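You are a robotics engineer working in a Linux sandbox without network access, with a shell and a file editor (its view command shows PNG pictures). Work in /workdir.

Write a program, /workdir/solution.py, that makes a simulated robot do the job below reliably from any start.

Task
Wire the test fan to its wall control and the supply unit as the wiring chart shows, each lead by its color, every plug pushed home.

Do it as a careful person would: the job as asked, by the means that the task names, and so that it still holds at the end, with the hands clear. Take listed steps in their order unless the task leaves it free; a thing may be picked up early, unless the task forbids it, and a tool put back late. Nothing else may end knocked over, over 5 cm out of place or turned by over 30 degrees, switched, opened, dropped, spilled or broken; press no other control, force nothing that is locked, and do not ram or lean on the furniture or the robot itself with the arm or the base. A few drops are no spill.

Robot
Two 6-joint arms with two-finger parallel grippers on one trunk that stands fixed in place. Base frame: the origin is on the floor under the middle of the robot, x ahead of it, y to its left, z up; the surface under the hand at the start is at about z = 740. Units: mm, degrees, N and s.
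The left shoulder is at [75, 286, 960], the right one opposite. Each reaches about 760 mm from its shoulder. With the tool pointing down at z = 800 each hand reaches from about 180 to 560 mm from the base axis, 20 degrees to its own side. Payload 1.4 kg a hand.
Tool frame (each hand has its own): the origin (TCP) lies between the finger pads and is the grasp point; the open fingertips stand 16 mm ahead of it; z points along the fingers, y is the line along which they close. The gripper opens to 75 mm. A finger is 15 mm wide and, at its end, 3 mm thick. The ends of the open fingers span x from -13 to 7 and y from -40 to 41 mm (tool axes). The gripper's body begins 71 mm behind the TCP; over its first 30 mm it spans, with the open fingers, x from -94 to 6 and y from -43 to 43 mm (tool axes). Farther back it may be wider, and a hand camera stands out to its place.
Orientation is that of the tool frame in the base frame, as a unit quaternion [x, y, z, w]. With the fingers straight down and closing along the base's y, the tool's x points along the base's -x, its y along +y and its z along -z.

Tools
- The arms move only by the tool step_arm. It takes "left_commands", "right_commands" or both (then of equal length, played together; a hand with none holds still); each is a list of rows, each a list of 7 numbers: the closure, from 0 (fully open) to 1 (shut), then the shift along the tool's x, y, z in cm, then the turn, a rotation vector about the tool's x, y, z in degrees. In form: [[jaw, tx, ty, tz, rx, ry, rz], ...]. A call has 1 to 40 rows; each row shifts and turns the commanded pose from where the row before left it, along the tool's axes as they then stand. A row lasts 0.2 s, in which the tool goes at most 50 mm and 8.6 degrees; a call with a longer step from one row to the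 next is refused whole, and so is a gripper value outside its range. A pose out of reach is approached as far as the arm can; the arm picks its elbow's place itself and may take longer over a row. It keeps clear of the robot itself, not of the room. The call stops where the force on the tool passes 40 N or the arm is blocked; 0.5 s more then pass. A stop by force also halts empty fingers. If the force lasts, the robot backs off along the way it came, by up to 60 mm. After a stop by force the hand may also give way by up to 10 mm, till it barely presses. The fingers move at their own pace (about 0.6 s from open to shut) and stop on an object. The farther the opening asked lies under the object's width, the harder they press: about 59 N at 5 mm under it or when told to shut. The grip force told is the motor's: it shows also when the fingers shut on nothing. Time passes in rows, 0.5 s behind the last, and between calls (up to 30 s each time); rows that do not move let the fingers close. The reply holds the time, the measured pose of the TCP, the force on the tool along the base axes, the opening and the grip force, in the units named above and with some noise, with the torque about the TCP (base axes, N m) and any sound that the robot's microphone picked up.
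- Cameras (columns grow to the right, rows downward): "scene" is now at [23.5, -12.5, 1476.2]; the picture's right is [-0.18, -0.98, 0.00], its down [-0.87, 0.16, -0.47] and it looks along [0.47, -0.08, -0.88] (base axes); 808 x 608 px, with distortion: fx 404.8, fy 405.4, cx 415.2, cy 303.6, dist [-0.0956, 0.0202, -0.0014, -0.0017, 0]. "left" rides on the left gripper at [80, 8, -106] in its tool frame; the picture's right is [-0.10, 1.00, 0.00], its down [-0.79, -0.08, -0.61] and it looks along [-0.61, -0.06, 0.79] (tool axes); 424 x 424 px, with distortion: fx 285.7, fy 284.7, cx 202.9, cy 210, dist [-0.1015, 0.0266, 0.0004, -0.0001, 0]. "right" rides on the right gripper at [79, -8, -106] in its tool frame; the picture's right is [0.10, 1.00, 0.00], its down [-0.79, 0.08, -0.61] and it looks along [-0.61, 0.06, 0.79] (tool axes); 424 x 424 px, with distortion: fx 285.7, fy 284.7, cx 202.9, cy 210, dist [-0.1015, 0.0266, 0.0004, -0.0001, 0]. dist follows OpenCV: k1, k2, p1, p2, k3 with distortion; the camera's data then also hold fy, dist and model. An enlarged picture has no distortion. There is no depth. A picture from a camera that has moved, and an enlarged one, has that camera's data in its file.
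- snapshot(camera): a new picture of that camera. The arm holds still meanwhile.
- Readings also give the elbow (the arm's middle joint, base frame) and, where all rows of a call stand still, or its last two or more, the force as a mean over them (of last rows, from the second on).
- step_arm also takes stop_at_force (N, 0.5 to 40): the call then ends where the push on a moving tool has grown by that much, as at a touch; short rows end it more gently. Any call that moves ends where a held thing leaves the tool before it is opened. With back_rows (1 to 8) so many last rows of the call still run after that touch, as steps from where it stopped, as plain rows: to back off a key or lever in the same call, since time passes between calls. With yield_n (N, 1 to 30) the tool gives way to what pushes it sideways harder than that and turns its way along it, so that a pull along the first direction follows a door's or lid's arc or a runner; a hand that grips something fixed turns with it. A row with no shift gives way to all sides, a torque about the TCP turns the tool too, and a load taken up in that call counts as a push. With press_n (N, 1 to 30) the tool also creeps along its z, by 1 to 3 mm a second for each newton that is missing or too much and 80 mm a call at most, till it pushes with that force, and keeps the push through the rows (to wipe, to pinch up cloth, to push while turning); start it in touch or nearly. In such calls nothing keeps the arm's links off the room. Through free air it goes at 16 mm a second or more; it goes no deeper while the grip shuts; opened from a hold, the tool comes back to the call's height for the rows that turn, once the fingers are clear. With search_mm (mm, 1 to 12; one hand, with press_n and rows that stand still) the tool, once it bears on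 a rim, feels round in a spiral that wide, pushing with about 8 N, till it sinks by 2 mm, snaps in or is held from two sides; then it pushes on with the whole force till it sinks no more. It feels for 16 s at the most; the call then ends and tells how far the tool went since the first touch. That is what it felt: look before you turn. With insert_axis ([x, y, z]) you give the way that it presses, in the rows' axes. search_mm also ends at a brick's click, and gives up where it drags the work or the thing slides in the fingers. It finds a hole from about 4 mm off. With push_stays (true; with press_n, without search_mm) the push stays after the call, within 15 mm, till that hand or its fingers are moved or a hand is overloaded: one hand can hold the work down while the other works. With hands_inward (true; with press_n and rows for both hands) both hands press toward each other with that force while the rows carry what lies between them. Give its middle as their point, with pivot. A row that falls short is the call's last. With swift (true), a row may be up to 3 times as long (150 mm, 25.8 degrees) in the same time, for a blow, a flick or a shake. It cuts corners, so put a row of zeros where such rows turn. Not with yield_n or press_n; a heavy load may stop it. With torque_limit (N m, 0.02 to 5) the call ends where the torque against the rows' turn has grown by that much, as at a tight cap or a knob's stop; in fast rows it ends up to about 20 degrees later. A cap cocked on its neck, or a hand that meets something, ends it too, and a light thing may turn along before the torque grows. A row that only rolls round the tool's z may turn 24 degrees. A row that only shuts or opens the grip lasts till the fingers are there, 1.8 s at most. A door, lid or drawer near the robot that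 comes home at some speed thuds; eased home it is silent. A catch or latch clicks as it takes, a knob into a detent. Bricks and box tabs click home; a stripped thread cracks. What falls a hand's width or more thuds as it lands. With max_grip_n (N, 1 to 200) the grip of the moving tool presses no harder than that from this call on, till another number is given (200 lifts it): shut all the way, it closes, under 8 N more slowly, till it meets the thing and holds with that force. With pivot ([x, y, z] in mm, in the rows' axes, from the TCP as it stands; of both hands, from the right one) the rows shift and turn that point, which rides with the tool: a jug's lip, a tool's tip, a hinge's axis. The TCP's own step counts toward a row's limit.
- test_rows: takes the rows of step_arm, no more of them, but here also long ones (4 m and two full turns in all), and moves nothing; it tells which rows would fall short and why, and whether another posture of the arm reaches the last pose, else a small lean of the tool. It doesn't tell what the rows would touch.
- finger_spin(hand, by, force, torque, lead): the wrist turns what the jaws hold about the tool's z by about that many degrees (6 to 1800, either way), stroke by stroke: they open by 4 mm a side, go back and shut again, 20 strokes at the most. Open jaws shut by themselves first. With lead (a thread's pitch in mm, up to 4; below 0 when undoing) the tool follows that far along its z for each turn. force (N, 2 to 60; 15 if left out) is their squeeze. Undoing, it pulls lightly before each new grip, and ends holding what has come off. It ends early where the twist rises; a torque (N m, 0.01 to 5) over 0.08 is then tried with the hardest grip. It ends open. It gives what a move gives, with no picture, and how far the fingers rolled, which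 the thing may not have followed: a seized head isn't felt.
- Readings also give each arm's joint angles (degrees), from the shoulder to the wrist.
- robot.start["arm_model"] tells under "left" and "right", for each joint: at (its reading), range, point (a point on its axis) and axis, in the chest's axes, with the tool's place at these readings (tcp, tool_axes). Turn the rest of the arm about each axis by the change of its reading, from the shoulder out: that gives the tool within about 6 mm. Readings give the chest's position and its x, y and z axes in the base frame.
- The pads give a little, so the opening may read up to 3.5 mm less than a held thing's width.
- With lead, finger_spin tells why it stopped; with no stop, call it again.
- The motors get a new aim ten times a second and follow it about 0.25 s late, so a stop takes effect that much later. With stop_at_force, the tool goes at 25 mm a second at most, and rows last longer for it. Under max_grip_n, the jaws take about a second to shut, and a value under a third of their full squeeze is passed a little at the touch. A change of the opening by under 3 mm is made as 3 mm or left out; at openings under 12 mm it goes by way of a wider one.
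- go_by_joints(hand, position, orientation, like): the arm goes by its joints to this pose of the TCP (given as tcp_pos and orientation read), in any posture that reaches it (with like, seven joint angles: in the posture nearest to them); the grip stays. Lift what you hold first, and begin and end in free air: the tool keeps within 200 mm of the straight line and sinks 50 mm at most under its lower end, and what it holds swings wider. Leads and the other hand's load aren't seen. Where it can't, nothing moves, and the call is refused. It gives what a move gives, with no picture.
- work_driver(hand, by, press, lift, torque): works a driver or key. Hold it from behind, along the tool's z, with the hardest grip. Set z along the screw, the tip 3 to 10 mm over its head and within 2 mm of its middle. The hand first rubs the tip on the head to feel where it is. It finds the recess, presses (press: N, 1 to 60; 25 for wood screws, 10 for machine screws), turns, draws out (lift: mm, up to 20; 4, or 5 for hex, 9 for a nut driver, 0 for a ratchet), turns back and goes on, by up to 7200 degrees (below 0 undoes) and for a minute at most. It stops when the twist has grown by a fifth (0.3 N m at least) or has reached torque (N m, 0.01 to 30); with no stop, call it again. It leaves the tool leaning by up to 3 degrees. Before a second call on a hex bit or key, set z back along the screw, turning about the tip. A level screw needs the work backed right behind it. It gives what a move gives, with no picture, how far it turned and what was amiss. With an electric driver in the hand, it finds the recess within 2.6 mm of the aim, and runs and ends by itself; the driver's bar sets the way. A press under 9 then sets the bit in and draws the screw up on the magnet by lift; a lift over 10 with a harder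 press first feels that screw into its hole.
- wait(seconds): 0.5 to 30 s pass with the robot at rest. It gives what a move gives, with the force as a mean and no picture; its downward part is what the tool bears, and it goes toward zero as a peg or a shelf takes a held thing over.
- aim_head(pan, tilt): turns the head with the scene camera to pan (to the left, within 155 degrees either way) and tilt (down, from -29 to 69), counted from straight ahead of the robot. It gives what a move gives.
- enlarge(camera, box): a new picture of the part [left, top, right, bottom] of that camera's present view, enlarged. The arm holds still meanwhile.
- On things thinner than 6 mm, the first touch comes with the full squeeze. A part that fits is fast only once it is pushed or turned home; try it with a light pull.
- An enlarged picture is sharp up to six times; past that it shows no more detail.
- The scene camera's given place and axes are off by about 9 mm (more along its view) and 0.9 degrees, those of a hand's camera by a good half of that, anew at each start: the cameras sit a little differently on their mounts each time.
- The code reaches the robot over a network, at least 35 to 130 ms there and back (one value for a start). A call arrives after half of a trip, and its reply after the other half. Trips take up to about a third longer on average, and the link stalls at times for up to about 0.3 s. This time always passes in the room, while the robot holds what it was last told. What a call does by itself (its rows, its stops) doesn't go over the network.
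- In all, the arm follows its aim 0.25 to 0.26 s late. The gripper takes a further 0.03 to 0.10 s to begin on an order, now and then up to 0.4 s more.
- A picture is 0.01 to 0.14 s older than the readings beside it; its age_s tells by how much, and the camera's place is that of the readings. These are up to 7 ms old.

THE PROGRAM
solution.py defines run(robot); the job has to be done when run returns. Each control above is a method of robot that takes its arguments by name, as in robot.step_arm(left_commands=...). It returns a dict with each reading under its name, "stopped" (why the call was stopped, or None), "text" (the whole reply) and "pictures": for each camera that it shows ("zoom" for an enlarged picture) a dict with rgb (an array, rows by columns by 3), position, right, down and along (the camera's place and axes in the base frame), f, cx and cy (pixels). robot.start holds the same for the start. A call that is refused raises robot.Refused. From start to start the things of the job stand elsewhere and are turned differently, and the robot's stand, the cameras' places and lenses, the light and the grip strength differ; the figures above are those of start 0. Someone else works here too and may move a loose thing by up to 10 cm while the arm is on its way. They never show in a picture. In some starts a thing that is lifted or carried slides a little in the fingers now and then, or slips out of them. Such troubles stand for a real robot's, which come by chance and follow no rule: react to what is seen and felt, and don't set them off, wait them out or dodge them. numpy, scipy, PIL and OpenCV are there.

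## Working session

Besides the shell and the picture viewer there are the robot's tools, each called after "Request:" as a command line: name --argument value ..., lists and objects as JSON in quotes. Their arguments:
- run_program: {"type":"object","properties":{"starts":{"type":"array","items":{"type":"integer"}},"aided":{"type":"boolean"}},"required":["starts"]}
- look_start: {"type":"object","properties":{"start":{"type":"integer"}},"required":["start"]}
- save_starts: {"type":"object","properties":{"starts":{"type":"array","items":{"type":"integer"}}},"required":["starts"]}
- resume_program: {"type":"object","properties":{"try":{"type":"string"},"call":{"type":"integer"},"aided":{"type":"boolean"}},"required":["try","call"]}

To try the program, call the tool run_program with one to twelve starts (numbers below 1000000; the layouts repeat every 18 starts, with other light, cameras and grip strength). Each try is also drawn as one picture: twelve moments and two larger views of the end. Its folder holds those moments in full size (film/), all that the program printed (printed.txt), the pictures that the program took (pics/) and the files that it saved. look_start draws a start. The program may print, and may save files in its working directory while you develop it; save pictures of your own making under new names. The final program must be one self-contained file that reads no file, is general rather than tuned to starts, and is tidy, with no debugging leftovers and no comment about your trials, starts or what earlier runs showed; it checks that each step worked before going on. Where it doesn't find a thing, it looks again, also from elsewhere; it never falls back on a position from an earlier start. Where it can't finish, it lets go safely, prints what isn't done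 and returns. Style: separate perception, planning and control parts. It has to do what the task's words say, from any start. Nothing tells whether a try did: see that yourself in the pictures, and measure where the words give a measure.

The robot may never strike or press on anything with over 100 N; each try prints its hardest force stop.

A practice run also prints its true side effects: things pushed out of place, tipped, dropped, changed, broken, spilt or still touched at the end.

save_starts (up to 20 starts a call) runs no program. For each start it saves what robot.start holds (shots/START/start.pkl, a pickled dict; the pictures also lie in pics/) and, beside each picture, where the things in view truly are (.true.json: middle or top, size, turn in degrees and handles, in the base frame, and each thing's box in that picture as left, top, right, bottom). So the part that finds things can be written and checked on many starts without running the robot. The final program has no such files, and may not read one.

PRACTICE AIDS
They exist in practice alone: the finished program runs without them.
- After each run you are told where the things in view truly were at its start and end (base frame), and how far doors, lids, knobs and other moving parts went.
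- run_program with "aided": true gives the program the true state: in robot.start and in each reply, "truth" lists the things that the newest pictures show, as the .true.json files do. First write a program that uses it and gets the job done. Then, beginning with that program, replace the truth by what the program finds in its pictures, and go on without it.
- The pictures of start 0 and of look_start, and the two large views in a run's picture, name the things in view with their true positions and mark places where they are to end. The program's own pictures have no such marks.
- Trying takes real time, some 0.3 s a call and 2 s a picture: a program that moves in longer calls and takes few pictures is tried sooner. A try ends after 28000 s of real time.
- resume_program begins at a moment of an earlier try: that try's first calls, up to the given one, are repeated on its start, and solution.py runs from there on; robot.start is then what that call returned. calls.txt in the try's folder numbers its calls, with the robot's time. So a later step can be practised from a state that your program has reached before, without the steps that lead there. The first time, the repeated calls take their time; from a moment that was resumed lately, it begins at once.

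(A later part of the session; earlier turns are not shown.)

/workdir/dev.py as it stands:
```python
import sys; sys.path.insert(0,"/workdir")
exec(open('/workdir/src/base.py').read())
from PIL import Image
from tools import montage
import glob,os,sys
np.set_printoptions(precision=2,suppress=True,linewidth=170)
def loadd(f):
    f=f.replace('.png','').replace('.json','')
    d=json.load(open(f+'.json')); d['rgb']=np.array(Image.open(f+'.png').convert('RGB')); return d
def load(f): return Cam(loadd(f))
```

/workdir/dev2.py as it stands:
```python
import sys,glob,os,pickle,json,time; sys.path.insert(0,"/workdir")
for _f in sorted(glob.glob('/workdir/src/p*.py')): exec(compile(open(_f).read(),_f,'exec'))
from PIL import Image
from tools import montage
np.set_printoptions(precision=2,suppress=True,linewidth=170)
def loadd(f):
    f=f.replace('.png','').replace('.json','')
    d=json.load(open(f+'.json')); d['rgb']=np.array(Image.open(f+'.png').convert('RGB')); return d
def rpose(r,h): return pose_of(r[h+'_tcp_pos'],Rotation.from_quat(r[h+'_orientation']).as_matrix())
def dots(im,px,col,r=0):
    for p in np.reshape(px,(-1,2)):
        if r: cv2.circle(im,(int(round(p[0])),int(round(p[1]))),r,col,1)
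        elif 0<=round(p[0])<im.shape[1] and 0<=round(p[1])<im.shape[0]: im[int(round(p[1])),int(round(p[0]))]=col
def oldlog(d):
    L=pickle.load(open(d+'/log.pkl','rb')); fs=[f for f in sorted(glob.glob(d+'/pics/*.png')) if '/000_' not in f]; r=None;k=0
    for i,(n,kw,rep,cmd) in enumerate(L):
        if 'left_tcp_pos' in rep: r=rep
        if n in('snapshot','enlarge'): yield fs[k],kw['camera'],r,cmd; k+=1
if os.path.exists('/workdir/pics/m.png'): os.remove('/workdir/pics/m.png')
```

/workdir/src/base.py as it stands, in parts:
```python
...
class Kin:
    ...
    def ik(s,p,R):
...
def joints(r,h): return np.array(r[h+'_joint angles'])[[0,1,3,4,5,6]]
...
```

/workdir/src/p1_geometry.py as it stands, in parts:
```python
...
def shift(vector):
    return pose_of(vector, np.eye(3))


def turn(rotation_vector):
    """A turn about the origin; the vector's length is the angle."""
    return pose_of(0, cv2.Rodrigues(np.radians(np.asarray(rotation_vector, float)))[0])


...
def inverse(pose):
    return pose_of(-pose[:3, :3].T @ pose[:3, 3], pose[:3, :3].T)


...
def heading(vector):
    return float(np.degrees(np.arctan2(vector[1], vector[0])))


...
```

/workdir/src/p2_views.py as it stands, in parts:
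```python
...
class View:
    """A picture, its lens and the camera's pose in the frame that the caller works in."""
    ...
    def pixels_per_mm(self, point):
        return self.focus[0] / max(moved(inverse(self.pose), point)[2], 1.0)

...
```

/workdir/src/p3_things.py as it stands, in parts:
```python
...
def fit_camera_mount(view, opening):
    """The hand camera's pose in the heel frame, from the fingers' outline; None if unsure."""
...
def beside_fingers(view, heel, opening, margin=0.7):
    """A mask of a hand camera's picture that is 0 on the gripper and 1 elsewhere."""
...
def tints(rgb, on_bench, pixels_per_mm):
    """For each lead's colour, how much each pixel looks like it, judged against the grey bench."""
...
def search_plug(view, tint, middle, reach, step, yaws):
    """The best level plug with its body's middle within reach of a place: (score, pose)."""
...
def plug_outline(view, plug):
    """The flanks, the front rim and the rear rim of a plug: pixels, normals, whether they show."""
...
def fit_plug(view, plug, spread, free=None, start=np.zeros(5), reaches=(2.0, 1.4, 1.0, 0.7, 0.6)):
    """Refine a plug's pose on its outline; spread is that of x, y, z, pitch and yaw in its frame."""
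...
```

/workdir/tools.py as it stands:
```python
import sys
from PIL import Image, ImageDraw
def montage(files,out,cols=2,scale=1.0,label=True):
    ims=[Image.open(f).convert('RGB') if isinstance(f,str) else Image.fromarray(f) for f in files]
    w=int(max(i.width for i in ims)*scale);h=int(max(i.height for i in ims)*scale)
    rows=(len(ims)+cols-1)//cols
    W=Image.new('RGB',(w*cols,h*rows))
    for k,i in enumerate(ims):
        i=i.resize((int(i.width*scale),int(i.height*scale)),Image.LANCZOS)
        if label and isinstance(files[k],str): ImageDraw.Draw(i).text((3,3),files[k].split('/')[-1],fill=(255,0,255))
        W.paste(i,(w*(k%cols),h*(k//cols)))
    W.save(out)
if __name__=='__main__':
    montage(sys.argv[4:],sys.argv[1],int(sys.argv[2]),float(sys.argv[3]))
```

View /workdir/start0/pics/000_scene.png

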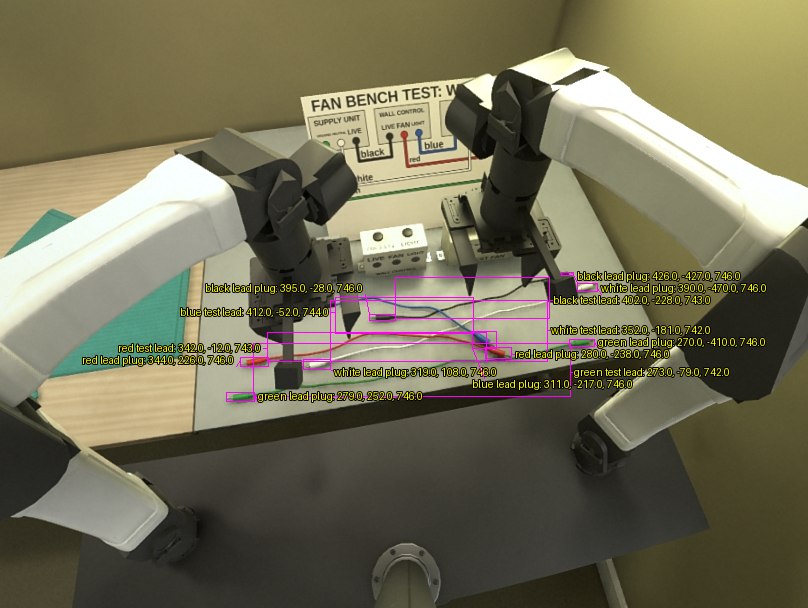

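```bash
cd /workdir; ls runs/004_start0/pics runs/005_start0/pics runs/006_start0/pics | grep -v json; cat exp/e1.py; cat exp/e2.py; cat runs/005_start0/calls.txt; python3 tools.py pics/m.png 2 0.8 runs/004_start0/pics/00{6,7,8,9}*.png
```

```text
runs/004_start0/pics:
000_left.png
000_right.png
000_scene.png
002_scene.png
003_zoom.png
004_zoom.png
005_zoom.png
006_zoom.png
007_zoom.png
008_zoom.png
009_zoom.png

runs/005_start0/pics:
000_left.png
000_right.png
000_scene.png
002_left.png
003_scene.png
005_left.png
006_zoom.png
015_left.png
016_zoom.png
021_left.png
022_zoom.png
023_zoom.png
027_right.png
028_zoom.png
029_zoom.png
032_left.png
033_zoom.png
034_zoom.png

runs/006_start0/pics:
000_left.png
000_right.png
000_scene.png
003_scene.png
005_left.png
006_zoom.png
008_zoom.png
010_left.png
013_left.png
015_left.png
017_left.png
019_left.png
022_left.png
024_zoom.png
026_zoom.png
028_zoom.png
030_zoom.png
032_zoom.png
035_zoom.png
037_zoom.png
039_zoom.png
041_zoom.png
043_zoom.png
045_zoom.png
047_zoom.png
050_zoom.png
052_zoom.png
056_right.png
057_zoom.png
059_zoom.png
061_right.png
063_right.png
066_right.png
068_right.png
070_right.png
072_right.png
075_zoom.png
077_zoom.png
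079_zoom.png
081_zoom.png
083_zoom.png
085_zoom.png
087_zoom.png
090_zoom.png
092_zoom.png
094_zoom.png
096_zoom.png
098_zoom.png
100_zoom.png
102_zoom.png
106_zoom.png
111_zoom.png
113_zoom.png
def st(b,h,t=''):
    print(len(b.log),t,'cmd',np.round(b.cmd[h][0],1),'err',*b.err(h),'F',b.r[h+'_contact_force'],'w',b.r[h+'_width'],b.r[h+'_grip_force'])
def run(robot):
    b=Bot(robot); h='left'
    R=toolR(92,30); g=np.array([0,0,10.]); P=np.array([344,222,746.])
    b.go(h,P-R@g+UP*70,R,jaw=0.45); st(b,h); b.snap(h)
    c=b.snap('scene')
    b.go(h,P-R@g+UP*20); st(b,h); b.snap(h); b.zoom('scene',boxat(c,P,6))
    for z in (12,8,4,0,-4,-8,-12):
        b.go(h,P-R@g+UP*z,n=2); st(b,h,z)
    b.snap(h); b.zoom('scene',boxat(c,P,6))
    b.go(h,P-R@g-UP*4,n=2);st(b,h)
    b.go(h,b.cmd[h][0],jaw=1,n=2);st(b,h)
    b.go(h,P-R@g+UP*70,mm=15);st(b,h)
    b.snap(h); b.zoom(h,[140,120,270,250]); b.zoom('scene',boxat(c,P+UP*70,6))
    print([t for t in b.log[-1][2]['truth'] if t['name']=='red lead plug'])
    b.go(h,[380,110,880],toolR(0,30));st(b,h)
    b.go('right',[380,-20,900],toolR(90,52));st(b,'right')
    b.snap('right'); b.zoom('right',[120,100,290,270]); b.zoom(h,[140,120,270,250])
    print([t for t in b.log[-1][2]['truth'] if t['name']=='red lead plug'])
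    b.go('right',[420,-150,900],toolR(80,35));st(b,'right')
    b.go(h,[430,114,792],toolR(0,30));st(b,h)
    b.snap(h); b.zoom(h,[100,80,310,290]);b.zoom('scene',boxat(c,[470,114,784],6))
    print([t for t in b.log[-1][2]['truth'] if t['name']=='red lead plug'])
    b.save()
def run(robot):
    b=Bot(robot)
    b.go('right',[230,-330,1000]); b.go('left',[230,330,1000])
    c=b.snap('scene'); o,u,n=findlabel(c); u=np.array([0,-1.,0]);n=np.array([1.,0,0])
    s0=o-u*38-n*41+UP*44
    for h,us in(('left',(40,210)),('right',(210,410))):
        b.go(h,[330,b.cmd[h][0][1]*.7,900],toolR(0,0)); b.snap(h); b.zoom(h,[92,80,312,300])
        b.go(h,b.cmd[h][0],jaw=0.84); b.zoom(h,[92,80,312,300])
        for uu in us:
            P=s0+u*uu
            for d,y,t,r in(((60,0,45),0,35,0),((60,0,45),15,25,0),((60,0,45),-10,40,15)):
                b.go(h,P-n*d[0]+u*d[1]+UP*d[2],toolR(y,t,r)); b.snap(h)
        b.go(h,P-n*60+UP*45,toolR(0,35)); b.zoom(h,[92,40,312,260])
        for d in([0,3,0],[0,3,0],[0,3,0],[0,-3,0],[0,-3,0],[0,-3,0],[0,0,3],[0,0,3],[0,0,-3],[0,0,-3],[0,0,-3],[15,0,0],[-15,0,0]):
            b.go(h,b.cmd[h][0]+d); b.zoom(h,[92,40,312,260])
        b.go(h,[230,330 if h=='left' else -330,1000],toolR(0))
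    h='right'
    b.go(h,s0+u*390-n*30+UP*40,toolR(0,50)); b.zoom(h,[150,70,256,176])
    b.go(h,[350,-200,900],toolR(0)); b.go(h,[230,-330,1000],toolR(0))
    h='left'
    for t in robot.start['truth']:
        if t['name'] in('white lead plug','red lead plug') and t['centre'][1]>0:
            b.go(h,np.array(t['centre'])+[10,0,40],toolR(0,0),jaw=0); b.zoom(h,[135,80,275,220])
    b.save()
1 3.4 s step_arm
2 3.4 s snapshot
3 3.5 s snapshot
4 4.5 s step_arm
5 4.5 s snapshot
6 4.6 s enlarge
7 5.5 s step_arm
8 6.5 s step_arm
9 7.4 s step_arm
10 8.4 s step_arm
11 9.3 s step_arm
12 10.3 s step_arm
13 11.3 s step_arm
14 11.3 s snapshot
15 11.4 s enlarge
16 12.3 s step_arm
17 13.5 s step_arm
18 15.0 s step_arm
19 15.1 s snapshot
20 15.1 s enlarge
21 15.2 s enlarge
22 18.6 s step_arm
23 22.1 s step_arm
24 22.2 s snapshot
25 22.2 s enlarge
26 22.3 s enlarge
27 23.9 s step_arm
28 25.3 s step_arm
29 25.3 s snapshot
30 25.4 s enlarge
31 25.4 s enlarge
```

View /workdir/pics/m.png

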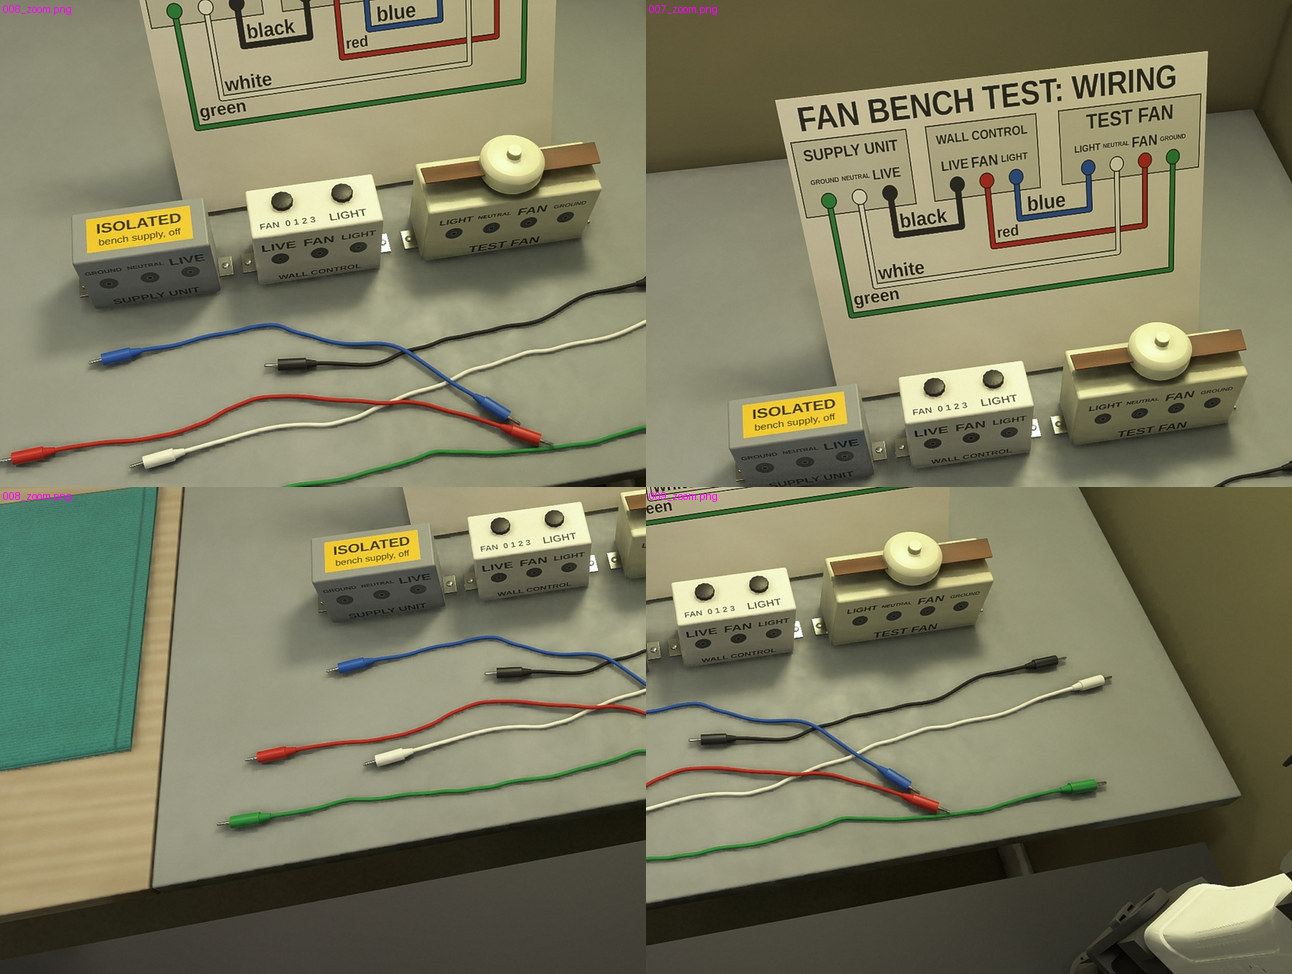

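```bash
cd /workdir; cat > /tmp/t1.py <<'E'
exec(open('dev2.py').read())
st=pickle.load(open('shots/0/start.pkl','rb'))
h='left'
def mount_of(st,h):
    v=View(st['pictures'][h]); v.pose=inverse(rpose(st,h)@shift(HEEL))@v.given_pose
    return fit_camera_mount(v,st[h+'_width'])
M=mount_of(st,h); print(M)
ims=[]
for f,cam,r,cmd in oldlog('runs/005_start0'):
    if cam!='left': continue
    v=View(loadd(f)); heel=rpose(r,h)@shift(HEEL); v.pose=heel@M
    free=beside_fingers(v,heel,r[h+'_width'])
    ppm=v.pixels_per_mm(heel[:3,3])
    T=tints(v.rgb,free>0.5,ppm)
    im=v.rgb.copy(); im[free<0.5]//=2; im[free<0.5,2]+=60
    held=r[h+'_grip_force']>5
    if not held:
        s,p=search_plug(v,T['red'],np.array([344,226,746.]),20,2,np.arange(0,360,10.))
        p2,fit=fit_plug(v,p,[3,3,3,.5,5],free)
        print(f,s,p[:3,3],heading(p[:3,0]),p2[:3,3],heading(p2[:3,0]),fit.support,fit.spread)
    else:
        tl=30
        p=heel@turn(Y*tl)@turn(Y*180)@shift([22,0,6])
        p2,fit=fit_plug(v,p,[4,.5,3,6,2],free,reaches=(4,3,2,1.4,1,.7,.6))
        print(f,p[:3,0],fit.values,fit.support,fit.spread)
    px,n,sh=plug_outline(v,p); dots(im,px[sh],(0,255,255))
    px,n,sh=plug_outline(v,p2); dots(im,px[fit.used],(0,255,0))
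    ims.append(im)
montage(ims,'pics/m.png',4,1)
E
python3 /tmp/t1.py
```

```text
[[  -0.11   -0.79   -0.6    80.12]
 [   0.99   -0.08   -0.07    1.58]
 [   0.01   -0.61    0.79 -129.93]
 [   0.      0.      0.      1.  ]]
runs/005_start0/pics/002_left.png 1.0 [338. 250. 746.] 90.0 [337.01 251.95 742.56] 91.76773258580488 0.8625 [1.   0.08 0.91 0.42 0.28]
runs/005_start0/pics/005_left.png 0.9969531 [342. 248. 746.] 90.0 [341.06 249.97 743.98] 91.63345437680458 0.8289473684210527 [1.04 0.06 0.61 0.37 0.29]
runs/005_start0/pics/015_left.png 0.9979 [344. 208. 746.] -90.00000000000001 [344.04 209.9  744.68] -88.52028302190715 0.48717948717948717 [1.24 0.08 0.6  0.43 0.3 ]
runs/005_start0/pics/021_left.png [-0.    1.   -0.01] [-2.56  0.19  0.73 -3.43  0.88] 0.8888888888888888 [1.73 0.13 0.79 0.57 0.59]
runs/005_start0/pics/022_zoom.png [-0.    1.   -0.01] [ 0.42  0.1   0.84 -0.4   1.21] 0.8846153846153846 [1.34 0.07 0.58 0.3  0.25]
runs/005_start0/pics/029_zoom.png [ 1.   -0.02 -0.01] [-0.48  0.22 -0.19 -5.13  1.04] 0.8333333333333334 [0.85 0.06 0.39 0.3  0.25]
runs/005_start0/pics/032_left.png [ 1.   -0.02 -0.01] [ 1.08  0.02 -0.86 -5.16 -0.14] 0.8 [2.87 0.16 1.27 0.75 0.61]
runs/005_start0/pics/033_zoom.png [ 1.   -0.02 -0.01] [ 2.5   0.21 -0.06 -0.98  0.47] 0.76 [1.81 0.07 0.8  0.44 0.29]
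```

View /workdir/pics/m.png

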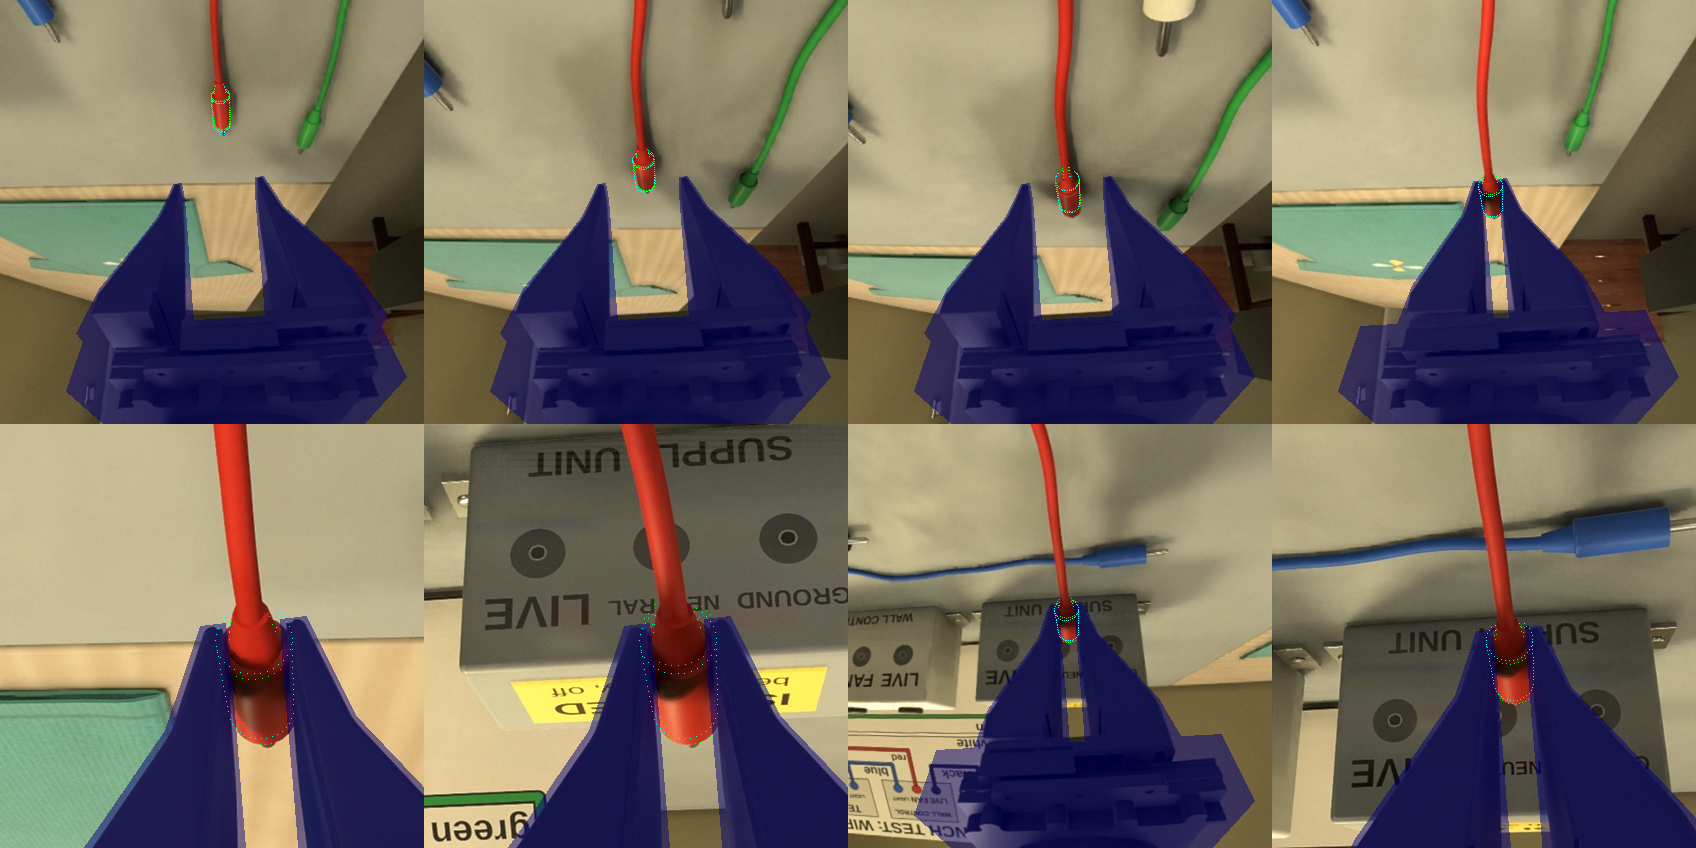

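```bash
cd /workdir; cat > /tmp/t1.py <<'E'
exec(open('dev2.py').read())
st=pickle.load(open('shots/0/start.pkl','rb'))
for k,v in st.items():
    if k not in('pictures','text','truth'): print(k,v)
L=pickle.load(open('runs/005_start0/log.pkl','rb'))
print(L[12][2]['text'])
print(L[12][2].keys())
print(L[-1][2]['truth'][:5])
E
python3 /tmp/t1.py
```

```text
stopped None
clock 0.0
left_tcp_pos [262.3, 74.1, 994.8]
left_orientation [0.002, 1.0, 0.006, -0.002]
left_contact_force [-0.7, 0.7, -0.5]
left_moment [0.02, 0.0, 0.04]
left_width 74.9
left_grip_force 0.1
left_joint angles [42.7, 14.4, 0.0, 85.0, 81.3, 90.3, 42.5]
left_elbow [122.9, 242.1, 1216.0]
right_tcp_pos [279.4, -182.7, 1021.9]
right_orientation [-0.001, 1.0, 0.003, 0.001]
right_contact_force [-0.2, 0.5, -0.5]
right_moment [0.0, 0.01, 0.02]
right_width 74.9
right_grip_force 0.1
right_joint angles [23.9, 4.0, 0.0, 90.9, 84.9, 89.8, 23.7]
right_elbow [94.9, -284.1, 1222.9]
chest position [-0.1, 0.0, 960.0]
chest axes [[1.0, 0.0, 0.0], [0.0, 1.0, 0.0], [0.0, 0.0, 1.0]]
head pan, tilt [-10.2, 61.8]
arm_model {'left': {'at': [42.74, 14.41, 0.0, 84.96, 81.3, 90.33, 42.54], 'range': [[-148.0, 173.0], [-88.0, 118.0], [0.0, 0.0], [2.0, 175.0], [-88.0, 88.0], [2.0, 178.0], [-118.0, 118.0]], 'point': [[60.0, 300.0, -40.9], [74.7, 286.4, 0.0], [74.7, 286.4, 0.0], [122.9, 241.8, 255.7], [307.6, 71.1, 275.0], [336.0, 44.9, 200.5], [306.8, 72.2, 165.7]], 'axis': [[0.0, 0.0, -1.0], [0.6787, 0.7344, 0.0], [0.0, 0.0, 0.0], [0.6787, 0.7344, 0.0], [0.6787, 0.7344, 0.0], [0.7343, -0.6787, -0.0117], [0.0047, -0.0123, 0.9999]], 'slides': [False, False, False, False, False, False, False], 'tcp': [262.2, 73.9, 34.9], 'tool_axes': [[-1.0, 0.0036, 0.0047], [0.0037, 0.9999, 0.0122], [-0.0047, 0.0123, -0.9999]]}, 'right': {'at': [23.88, 3.99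, 0.0, 90.9, 84.93, 89.79, 23.75], 'range': [[-148.0, 173.0], [-88.0, 118.0], [0.0, 0.0], [2.0, 175.0], [-88.0, 88.0], [2.0, 178.0], [-118.0, 118.0]], 'point': [[60.0, -300.0, -40.9], [78.3, -291.9, 0.0], [78.3, -291.9, 0.0], [95.1, -284.4, 263.4], [323.0, -183.6, 302.3], [359.3, -167.5, 228.4], [323.2, -183.3, 193.0]], 'axis': [[0.0, 0.0, 1.0], [-0.4048, 0.9144, 0.0], [0.0, 0.0, 0.0], [-0.4048, 0.9144, 0.0], [-0.4048, 0.9144, 0.0], [-0.9144, -0.4048, -0.0033], [0.0015, 0.0047, -1.0]], 'slides': [False, False, False, False, False, False, False], 'tcp': [279.4, -182.8, 61.9], 'tool_axes': [[-1.0, -0.0023, -0.0015], [-0.0023, 1.0, 0.0047], [0.0015, 0.0047, -1.0]]}}
clock: 11.3
left_tcp_pos: [344.7, 214.3, 758.4]
left_orientation: [0.685, -0.684, -0.18, -0.176]
left_contact_force: [-2.2, 1.1, 11.5]
left_moment: [-0.12, 0.17, 0.11]
left_width: 40.9
left_grip_force: 0.0
left_joint angles: [24.2, 32.1, 0.0, 119.4, 41.8, 116.3, 117.4]
left_elbow: [205.9, 234.1, 1183.8]
right_tcp_pos: [279.5, -182.8, 1021.9]
right_orientation: [-0.001, 1.0, 0.003, 0.001]
right_contact_force: [0.1, 0.7, -0.1]
right_moment: [0.01, 0.01, -0.01]
right_width: 74.9
right_grip_force: 0.1
right_joint angles: [23.9, 4.0, 0.0, 90.9, 84.9, 89.8, 23.7]
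right_elbow: [94.9, -284.1, 1222.9]
left joints allow a turn about the tool's z of: [240.0, 0.0]
chest position: [-0.2, -0.1, 960.0]
chest axes: [[1.0, 0.0, 0.0001], [0.0, 1.0, 0.0001], [-0.0001, -0.0001, 1.0]]
head pan, tilt: [-10.2, 61.8]
dict_keys(['stopped', 'text', 'clock', 'left_tcp_pos', 'left_orientation', 'left_contact_force', 'left_moment', 'left_width', 'left_grip_force', 'left_joint angles', 'left_elbow', 'right_tcp_pos', 'right_orientation', 'right_contact_force', 'right_moment', 'right_width', 'right_grip_force', 'right_joint angles', 'right_elbow', "left joints allow a turn about the tool's z of", 'chest position', 'chest axes', 'head pan, tilt', 'truth', 'pictures'])
[{'name': 'green test lead', 'centre': [273.0, -79.0, 742.0], 'corners': [[279.0, 228.0, 746.0], [270.0, -386.0, 746.0], [270.0, -386.0, 746.0], [279.0, 228.0, 746.0]], 'top_z': 746.0}, {'name': 'green lead plug', 'centre': [279.0, 252.0, 746.0], 'size': [12.0, 12.0, 52.0], 'yaw': -179.0, 'tilt': 90, 'foot_top_z': [740.0, 752.0]}, {'name': 'green lead plug', 'centre': [270.0, -410.0, 746.0], 'size': [12.0, 12.0, 52.0], 'yaw': -176.0, 'tilt': 90, 'foot_top_z': [740.0, 752.0]}, {'name': 'white test lead', 'centre': [352.0, -181.0, 742.0], 'corners': [[322.0, 84.0, 746.0], [388.0, -446.0, 746.0], [388.0, -446.0, 746.0], [322.0, 84.0, 746.0]], 'top_z': 746.0}, {'name': 'white lead plug', 'centre': [319.0, 108.0, 746.0], 'size': [12.0, 12.0, 52.0], 'yaw': -15.0, 'tilt': 90, 'foot_top_z': [740.0, 752.0]}]
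```

```bash
cd /workdir; cat > /tmp/t1.py <<'E'
exec(open('dev.py').read())
np.set_printoptions(precision=2,suppress=True,linewidth=200,sign=' ',floatmode='fixed')
for s,h in ((0,'left'),(14,'right')):
    st=pickle.load(open(f'shots/{s}/start.pkl','rb')); K=Kin(st,h)
    L=pickle.load(open(f'runs/006_start{s}/log.pkl','rb'))
    last=joints(st,h);lc=last
    for n,kw,r,cmd in L:
        if n=='step_arm' and h+'_commands' in kw:
            qc=K.ik(*cmd[h])[0]; q=joints(r,h)
            print(np.clip(qc-lc,-9,9),np.clip(q-last,-9,9),qc-q); last=q;lc=qc
    print()
E
python3 /tmp/t1.py
```

```text
[-9.00 -9.00  9.00  0.05  0.41 -9.00] [-9.00 -9.00  9.00 -0.30  0.60 -9.00] [-0.60 -0.16  0.04  0.35 -0.19 -0.73]
[ 9.00  9.00 -2.70 -9.00 -0.71  9.00] [ 9.00  9.00 -1.70 -9.00 -0.50  9.00] [ 0.28  1.28 -0.96 -0.62 -0.40  0.18]
[ 0.00  0.00  0.00  0.00  0.00  0.00] [ 0.10  0.40 -0.30 -0.30 -0.20  0.10] [ 0.18  0.88 -0.66 -0.32 -0.20  0.08]
[ 9.00  9.00  9.00 -9.00  9.00  9.00] [ 9.00  9.00  8.20 -9.00  9.00  9.00] [ 0.09  0.03  0.52 -0.60  0.42  0.03]
[-1.24  6.50 -9.00  9.00  0.19  9.00] [-0.70  6.20 -9.00  9.00  1.00  9.00] [-0.45  0.32 -0.68  0.64 -0.38 -0.06]
[ 6.52 -5.51  9.00 -9.00  9.00 -9.00] [ 5.80 -4.60  9.00 -9.00  9.00 -9.00] [ 0.27 -0.58  0.40 -0.29  0.27 -0.42]
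[ 9.00  9.00 -9.00  9.00 -1.85  9.00] [ 9.00  9.00 -9.00  9.00 -1.30  9.00] [ 0.29  0.27 -0.44  0.37 -0.28  0.29]
[-1.99  9.00 -9.00  9.00 -3.67  9.00] [-1.60  9.00 -9.00  9.00 -3.60  9.00] [-0.10  0.60 -1.00  0.54 -0.35 -0.01]
[ 5.87 -6.66  9.00 -9.00  9.00 -9.00] [ 5.60 -5.50  9.00 -9.00  9.00 -9.00] [ 0.17 -0.57  0.44 -0.21  0.11 -0.41]
[-3.88 -2.86  2.51  0.17 -9.00  9.00] [-3.60 -2.50  2.30  0.50 -9.00  9.00] [-0.11 -0.93  0.66 -0.53 -0.18  0.09]
[-0.24 -0.52  0.94 -0.53 -0.10 -0.24] [-0.20 -0.80  0.90 -0.60  0.00 -0.10] [-0.15 -0.65  0.70 -0.46 -0.28 -0.06]
[-0.24 -0.51  0.93 -0.52 -0.10 -0.24] [-0.20 -0.40  1.00 -0.50 -0.10  0.00] [-0.20 -0.76  0.63 -0.48 -0.28 -0.30]
[-0.25 -0.51  0.91 -0.51 -0.10 -0.25] [-0.40 -0.70  1.10 -0.50 -0.20 -0.30] [-0.04 -0.57  0.44 -0.49 -0.19 -0.25]
[ 0.25  0.51 -0.91  0.51  0.10  0.25] [ 0.10  0.00  0.00  0.00  0.00  0.00] [ 0.10 -0.06 -0.47  0.02 -0.08 -0.00]
[ 0.24  0.51 -0.93  0.52  0.10  0.24] [ 0.20  0.10 -0.90  0.30  0.10  0.20] [ 0.15  0.35 -0.50  0.24 -0.08  0.04]
[ 0.24  0.52 -0.94  0.53  0.10  0.24] [ 0.20  0.80 -1.50  0.80  0.00  0.30] [ 0.19  0.07  0.06 -0.03  0.02 -0.01]
[ 0.00 -0.25 -0.28  0.53  0.00  0.00] [ 0.20  0.00 -0.10  0.50  0.00  0.10] [-0.01 -0.18 -0.13 -0.00  0.02 -0.11]
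[ 0.00 -0.24 -0.29  0.53  0.00  0.00] [ 0.00  0.00 -0.50  0.60  0.00  0.00] [-0.01 -0.42  0.08 -0.07  0.02 -0.11]
[ 0.00  0.24  0.29 -0.53  0.00  0.00] [ 0.00  0.00  0.00 -0.10  0.00  0.00] [-0.01 -0.18  0.37 -0.50  0.02 -0.11]
[ 0.00  0.25  0.28 -0.53  0.00  0.00] [ 0.00  0.00  0.20 -0.50  0.00  0.00] [-0.01  0.07  0.46 -0.53  0.02 -0.11]
[ 0.00  0.26  0.27 -0.53  0.00  0.00] [ 0.00  0.20  0.20 -0.60  0.00  0.10] [-0.01  0.13  0.53 -0.46  0.02 -0.21]
[-1.34  2.14 -3.79  1.08 -0.57 -1.34] [-1.10  2.00 -2.80  0.70 -0.30 -1.20] [-0.25  0.27 -0.46 -0.08 -0.25 -0.35]
[ 1.34 -2.14  3.79 -1.08  0.57  1.34] [ 0.80 -1.30  2.90 -0.70  0.10  0.90] [ 0.29 -0.57  0.43 -0.46  0.22  0.09]
[-9.00 -9.00  9.00  9.00 -9.00 -9.00] [-9.00 -9.00  9.00  9.00 -9.00 -9.00] [-0.70  0.53 -1.11  0.38 -0.20 -0.50]
[ 9.00  9.00 -3.40 -9.00  0.00  9.00] [ 9.00  9.00 -4.00 -9.00 -0.40  9.00] [ 0.32  0.46 -0.51 -0.24  0.20  0.22]
[-9.00 -3.61  6.18 -2.56  0.00 -9.00] [-9.00 -3.20  6.30 -3.00  0.10 -9.00] [-0.46  0.05 -0.64  0.19  0.10 -0.66]

[-9.00 -9.00  9.00 -1.33  0.99 -9.00] [-9.00 -9.00  9.00 -1.60  1.10 -9.00] [-0.35 -0.11 -0.00  0.27 -0.11 -0.70]
[ 9.00  9.00 -2.28 -9.00 -0.59  9.00] [ 9.00  9.00 -1.70 -9.00 -0.70  9.00] [ 0.28  0.39 -0.59 -0.21  0.00  0.38]
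[ 0.00  0.00  0.00  0.00  0.00  0.00] [ 0.20  0.20 -0.10 -0.30  0.00  0.60] [ 0.08  0.19 -0.49  0.09  0.00 -0.22]
[ 9.00  9.00 -9.00 -9.00  9.00  9.00] [ 9.00  9.00 -9.00 -9.00  9.00  9.00] [ 0.13  0.54 -0.36 -0.11  0.29  0.14]
[-3.56  2.11 -5.76  4.79 -9.00 -9.00] [-3.40  2.30 -5.60  4.20 -9.00 -9.00] [-0.03  0.36 -0.52  0.48 -0.31 -0.61]
[ 3.71 -9.00  9.00 -9.00  9.00  9.00] [ 3.30 -8.20  9.00 -9.00  9.00  9.00] [ 0.38 -0.66  0.49 -0.37  0.57  0.47]
[-9.00 -9.00  9.00 -7.11 -9.00 -9.00] [-9.00 -9.00  9.00 -7.50 -9.00 -9.00] [-0.06 -0.52  0.29  0.01 -0.22 -0.41]
[-4.02  3.51 -7.98  9.00 -9.00 -9.00] [-4.00  2.80 -7.40  9.00 -9.00 -9.00] [-0.09  0.19 -0.30  0.13 -0.33 -0.40]
[ 1.81 -8.04  9.00 -9.00  9.00  9.00] [ 1.40 -7.40  9.00 -9.00  9.00  9.00] [ 0.32 -0.45  0.58 -0.63  0.66  0.07]
[ 2.21  4.53 -9.00  9.00  2.32 -9.00] [ 2.30  3.90 -9.00  9.00  2.70 -9.00] [ 0.24  0.18 -0.21  0.31  0.28 -0.31]
[ 0.45  0.33 -0.47  0.27  0.22  0.41] [ 0.50  0.40 -0.40  0.30  0.20  0.10] [ 0.18  0.11 -0.28  0.29  0.30  0.01]
[ 0.44  0.34 -0.48  0.27  0.22  0.41] [ 0.50  0.30 -0.40  0.20  0.20  0.30] [ 0.12  0.15 -0.36  0.36  0.32  0.11]
[ 0.44  0.34 -0.48  0.28  0.22  0.40] [ 0.30  0.30 -0.60  0.30  0.20  0.30] [ 0.26  0.19 -0.24  0.34  0.33  0.22]
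[-0.44 -0.34  0.48 -0.28 -0.22 -0.40] [-0.20  0.00  0.00  0.00  0.00  0.00] [ 0.02 -0.15  0.24  0.06  0.12 -0.19]
[-0.44 -0.34  0.48 -0.27 -0.22 -0.41] [-0.30 -0.10  0.40  0.00  0.00 -0.30] [-0.12 -0.39  0.32 -0.21 -0.10 -0.29]
[-0.45 -0.33  0.47 -0.27 -0.22 -0.41] [-0.40 -0.20  0.50 -0.30 -0.10 -0.40] [-0.16 -0.52  0.29 -0.19 -0.22 -0.31]
[ 0.00 -0.46 -0.28  0.73  0.00  0.00] [-0.10 -0.50  0.00  0.30  0.00  0.00] [-0.06 -0.48  0.01  0.25 -0.22 -0.31]
[ 0.00 -0.45 -0.28  0.73  0.00  0.00] [ 0.00 -0.50  0.00  0.70  0.00  0.00] [-0.06 -0.43 -0.27  0.28 -0.22 -0.31]
[ 0.00  0.45  0.28 -0.73  0.00  0.00] [ 0.10  0.00  0.00 -0.30  0.00 -0.10] [-0.16  0.02  0.01 -0.15 -0.22 -0.21]
[ 0.00  0.46  0.28 -0.73  0.00  0.00] [-0.10  0.20  0.10 -0.60 -0.10  0.00] [-0.06  0.28  0.19 -0.29 -0.12 -0.21]
[ 0.00  0.47  0.27 -0.73  0.00  0.00] [-0.10  0.50  0.30 -0.70  0.00  0.00] [ 0.04  0.25  0.16 -0.32 -0.12 -0.21]
[-1.50  2.22 -2.96  0.29 -0.75 -1.37] [-1.40  2.10 -2.50  0.20 -0.70 -1.30] [-0.06  0.37 -0.30 -0.23 -0.18 -0.27]
[ 1.50 -2.22  2.96 -0.29  0.75  1.37] [ 1.10 -1.40  2.30 -0.50  0.30  0.90] [ 0.34 -0.45  0.36 -0.02  0.28  0.19]
[-9.00 -9.00 -9.00  9.00 -9.00 -9.00] [-9.00 -9.00 -9.00  9.00 -9.00 -9.00] [-0.19  0.24 -0.63  0.58 -0.20 -0.29]
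[ 9.00  9.00  9.00 -9.00  9.00  9.00] [ 9.00  9.00  9.00 -9.00  9.00  9.00] [-0.01  0.44 -0.31 -0.85  0.01 -0.06]
[-9.00  0.50 -9.00  9.00 -9.00 -9.00] [-9.00  0.70 -9.00  9.00 -9.00 -9.00] [-0.14  0.24 -0.35  0.32 -0.20 -0.24]
[-9.00 -9.00  9.00  9.00  0.00 -9.00] [-9.00 -9.00  9.00  9.00  0.30 -9.00] [ 0.01 -0.16 -0.33  0.38 -0.50 -0.19]
```

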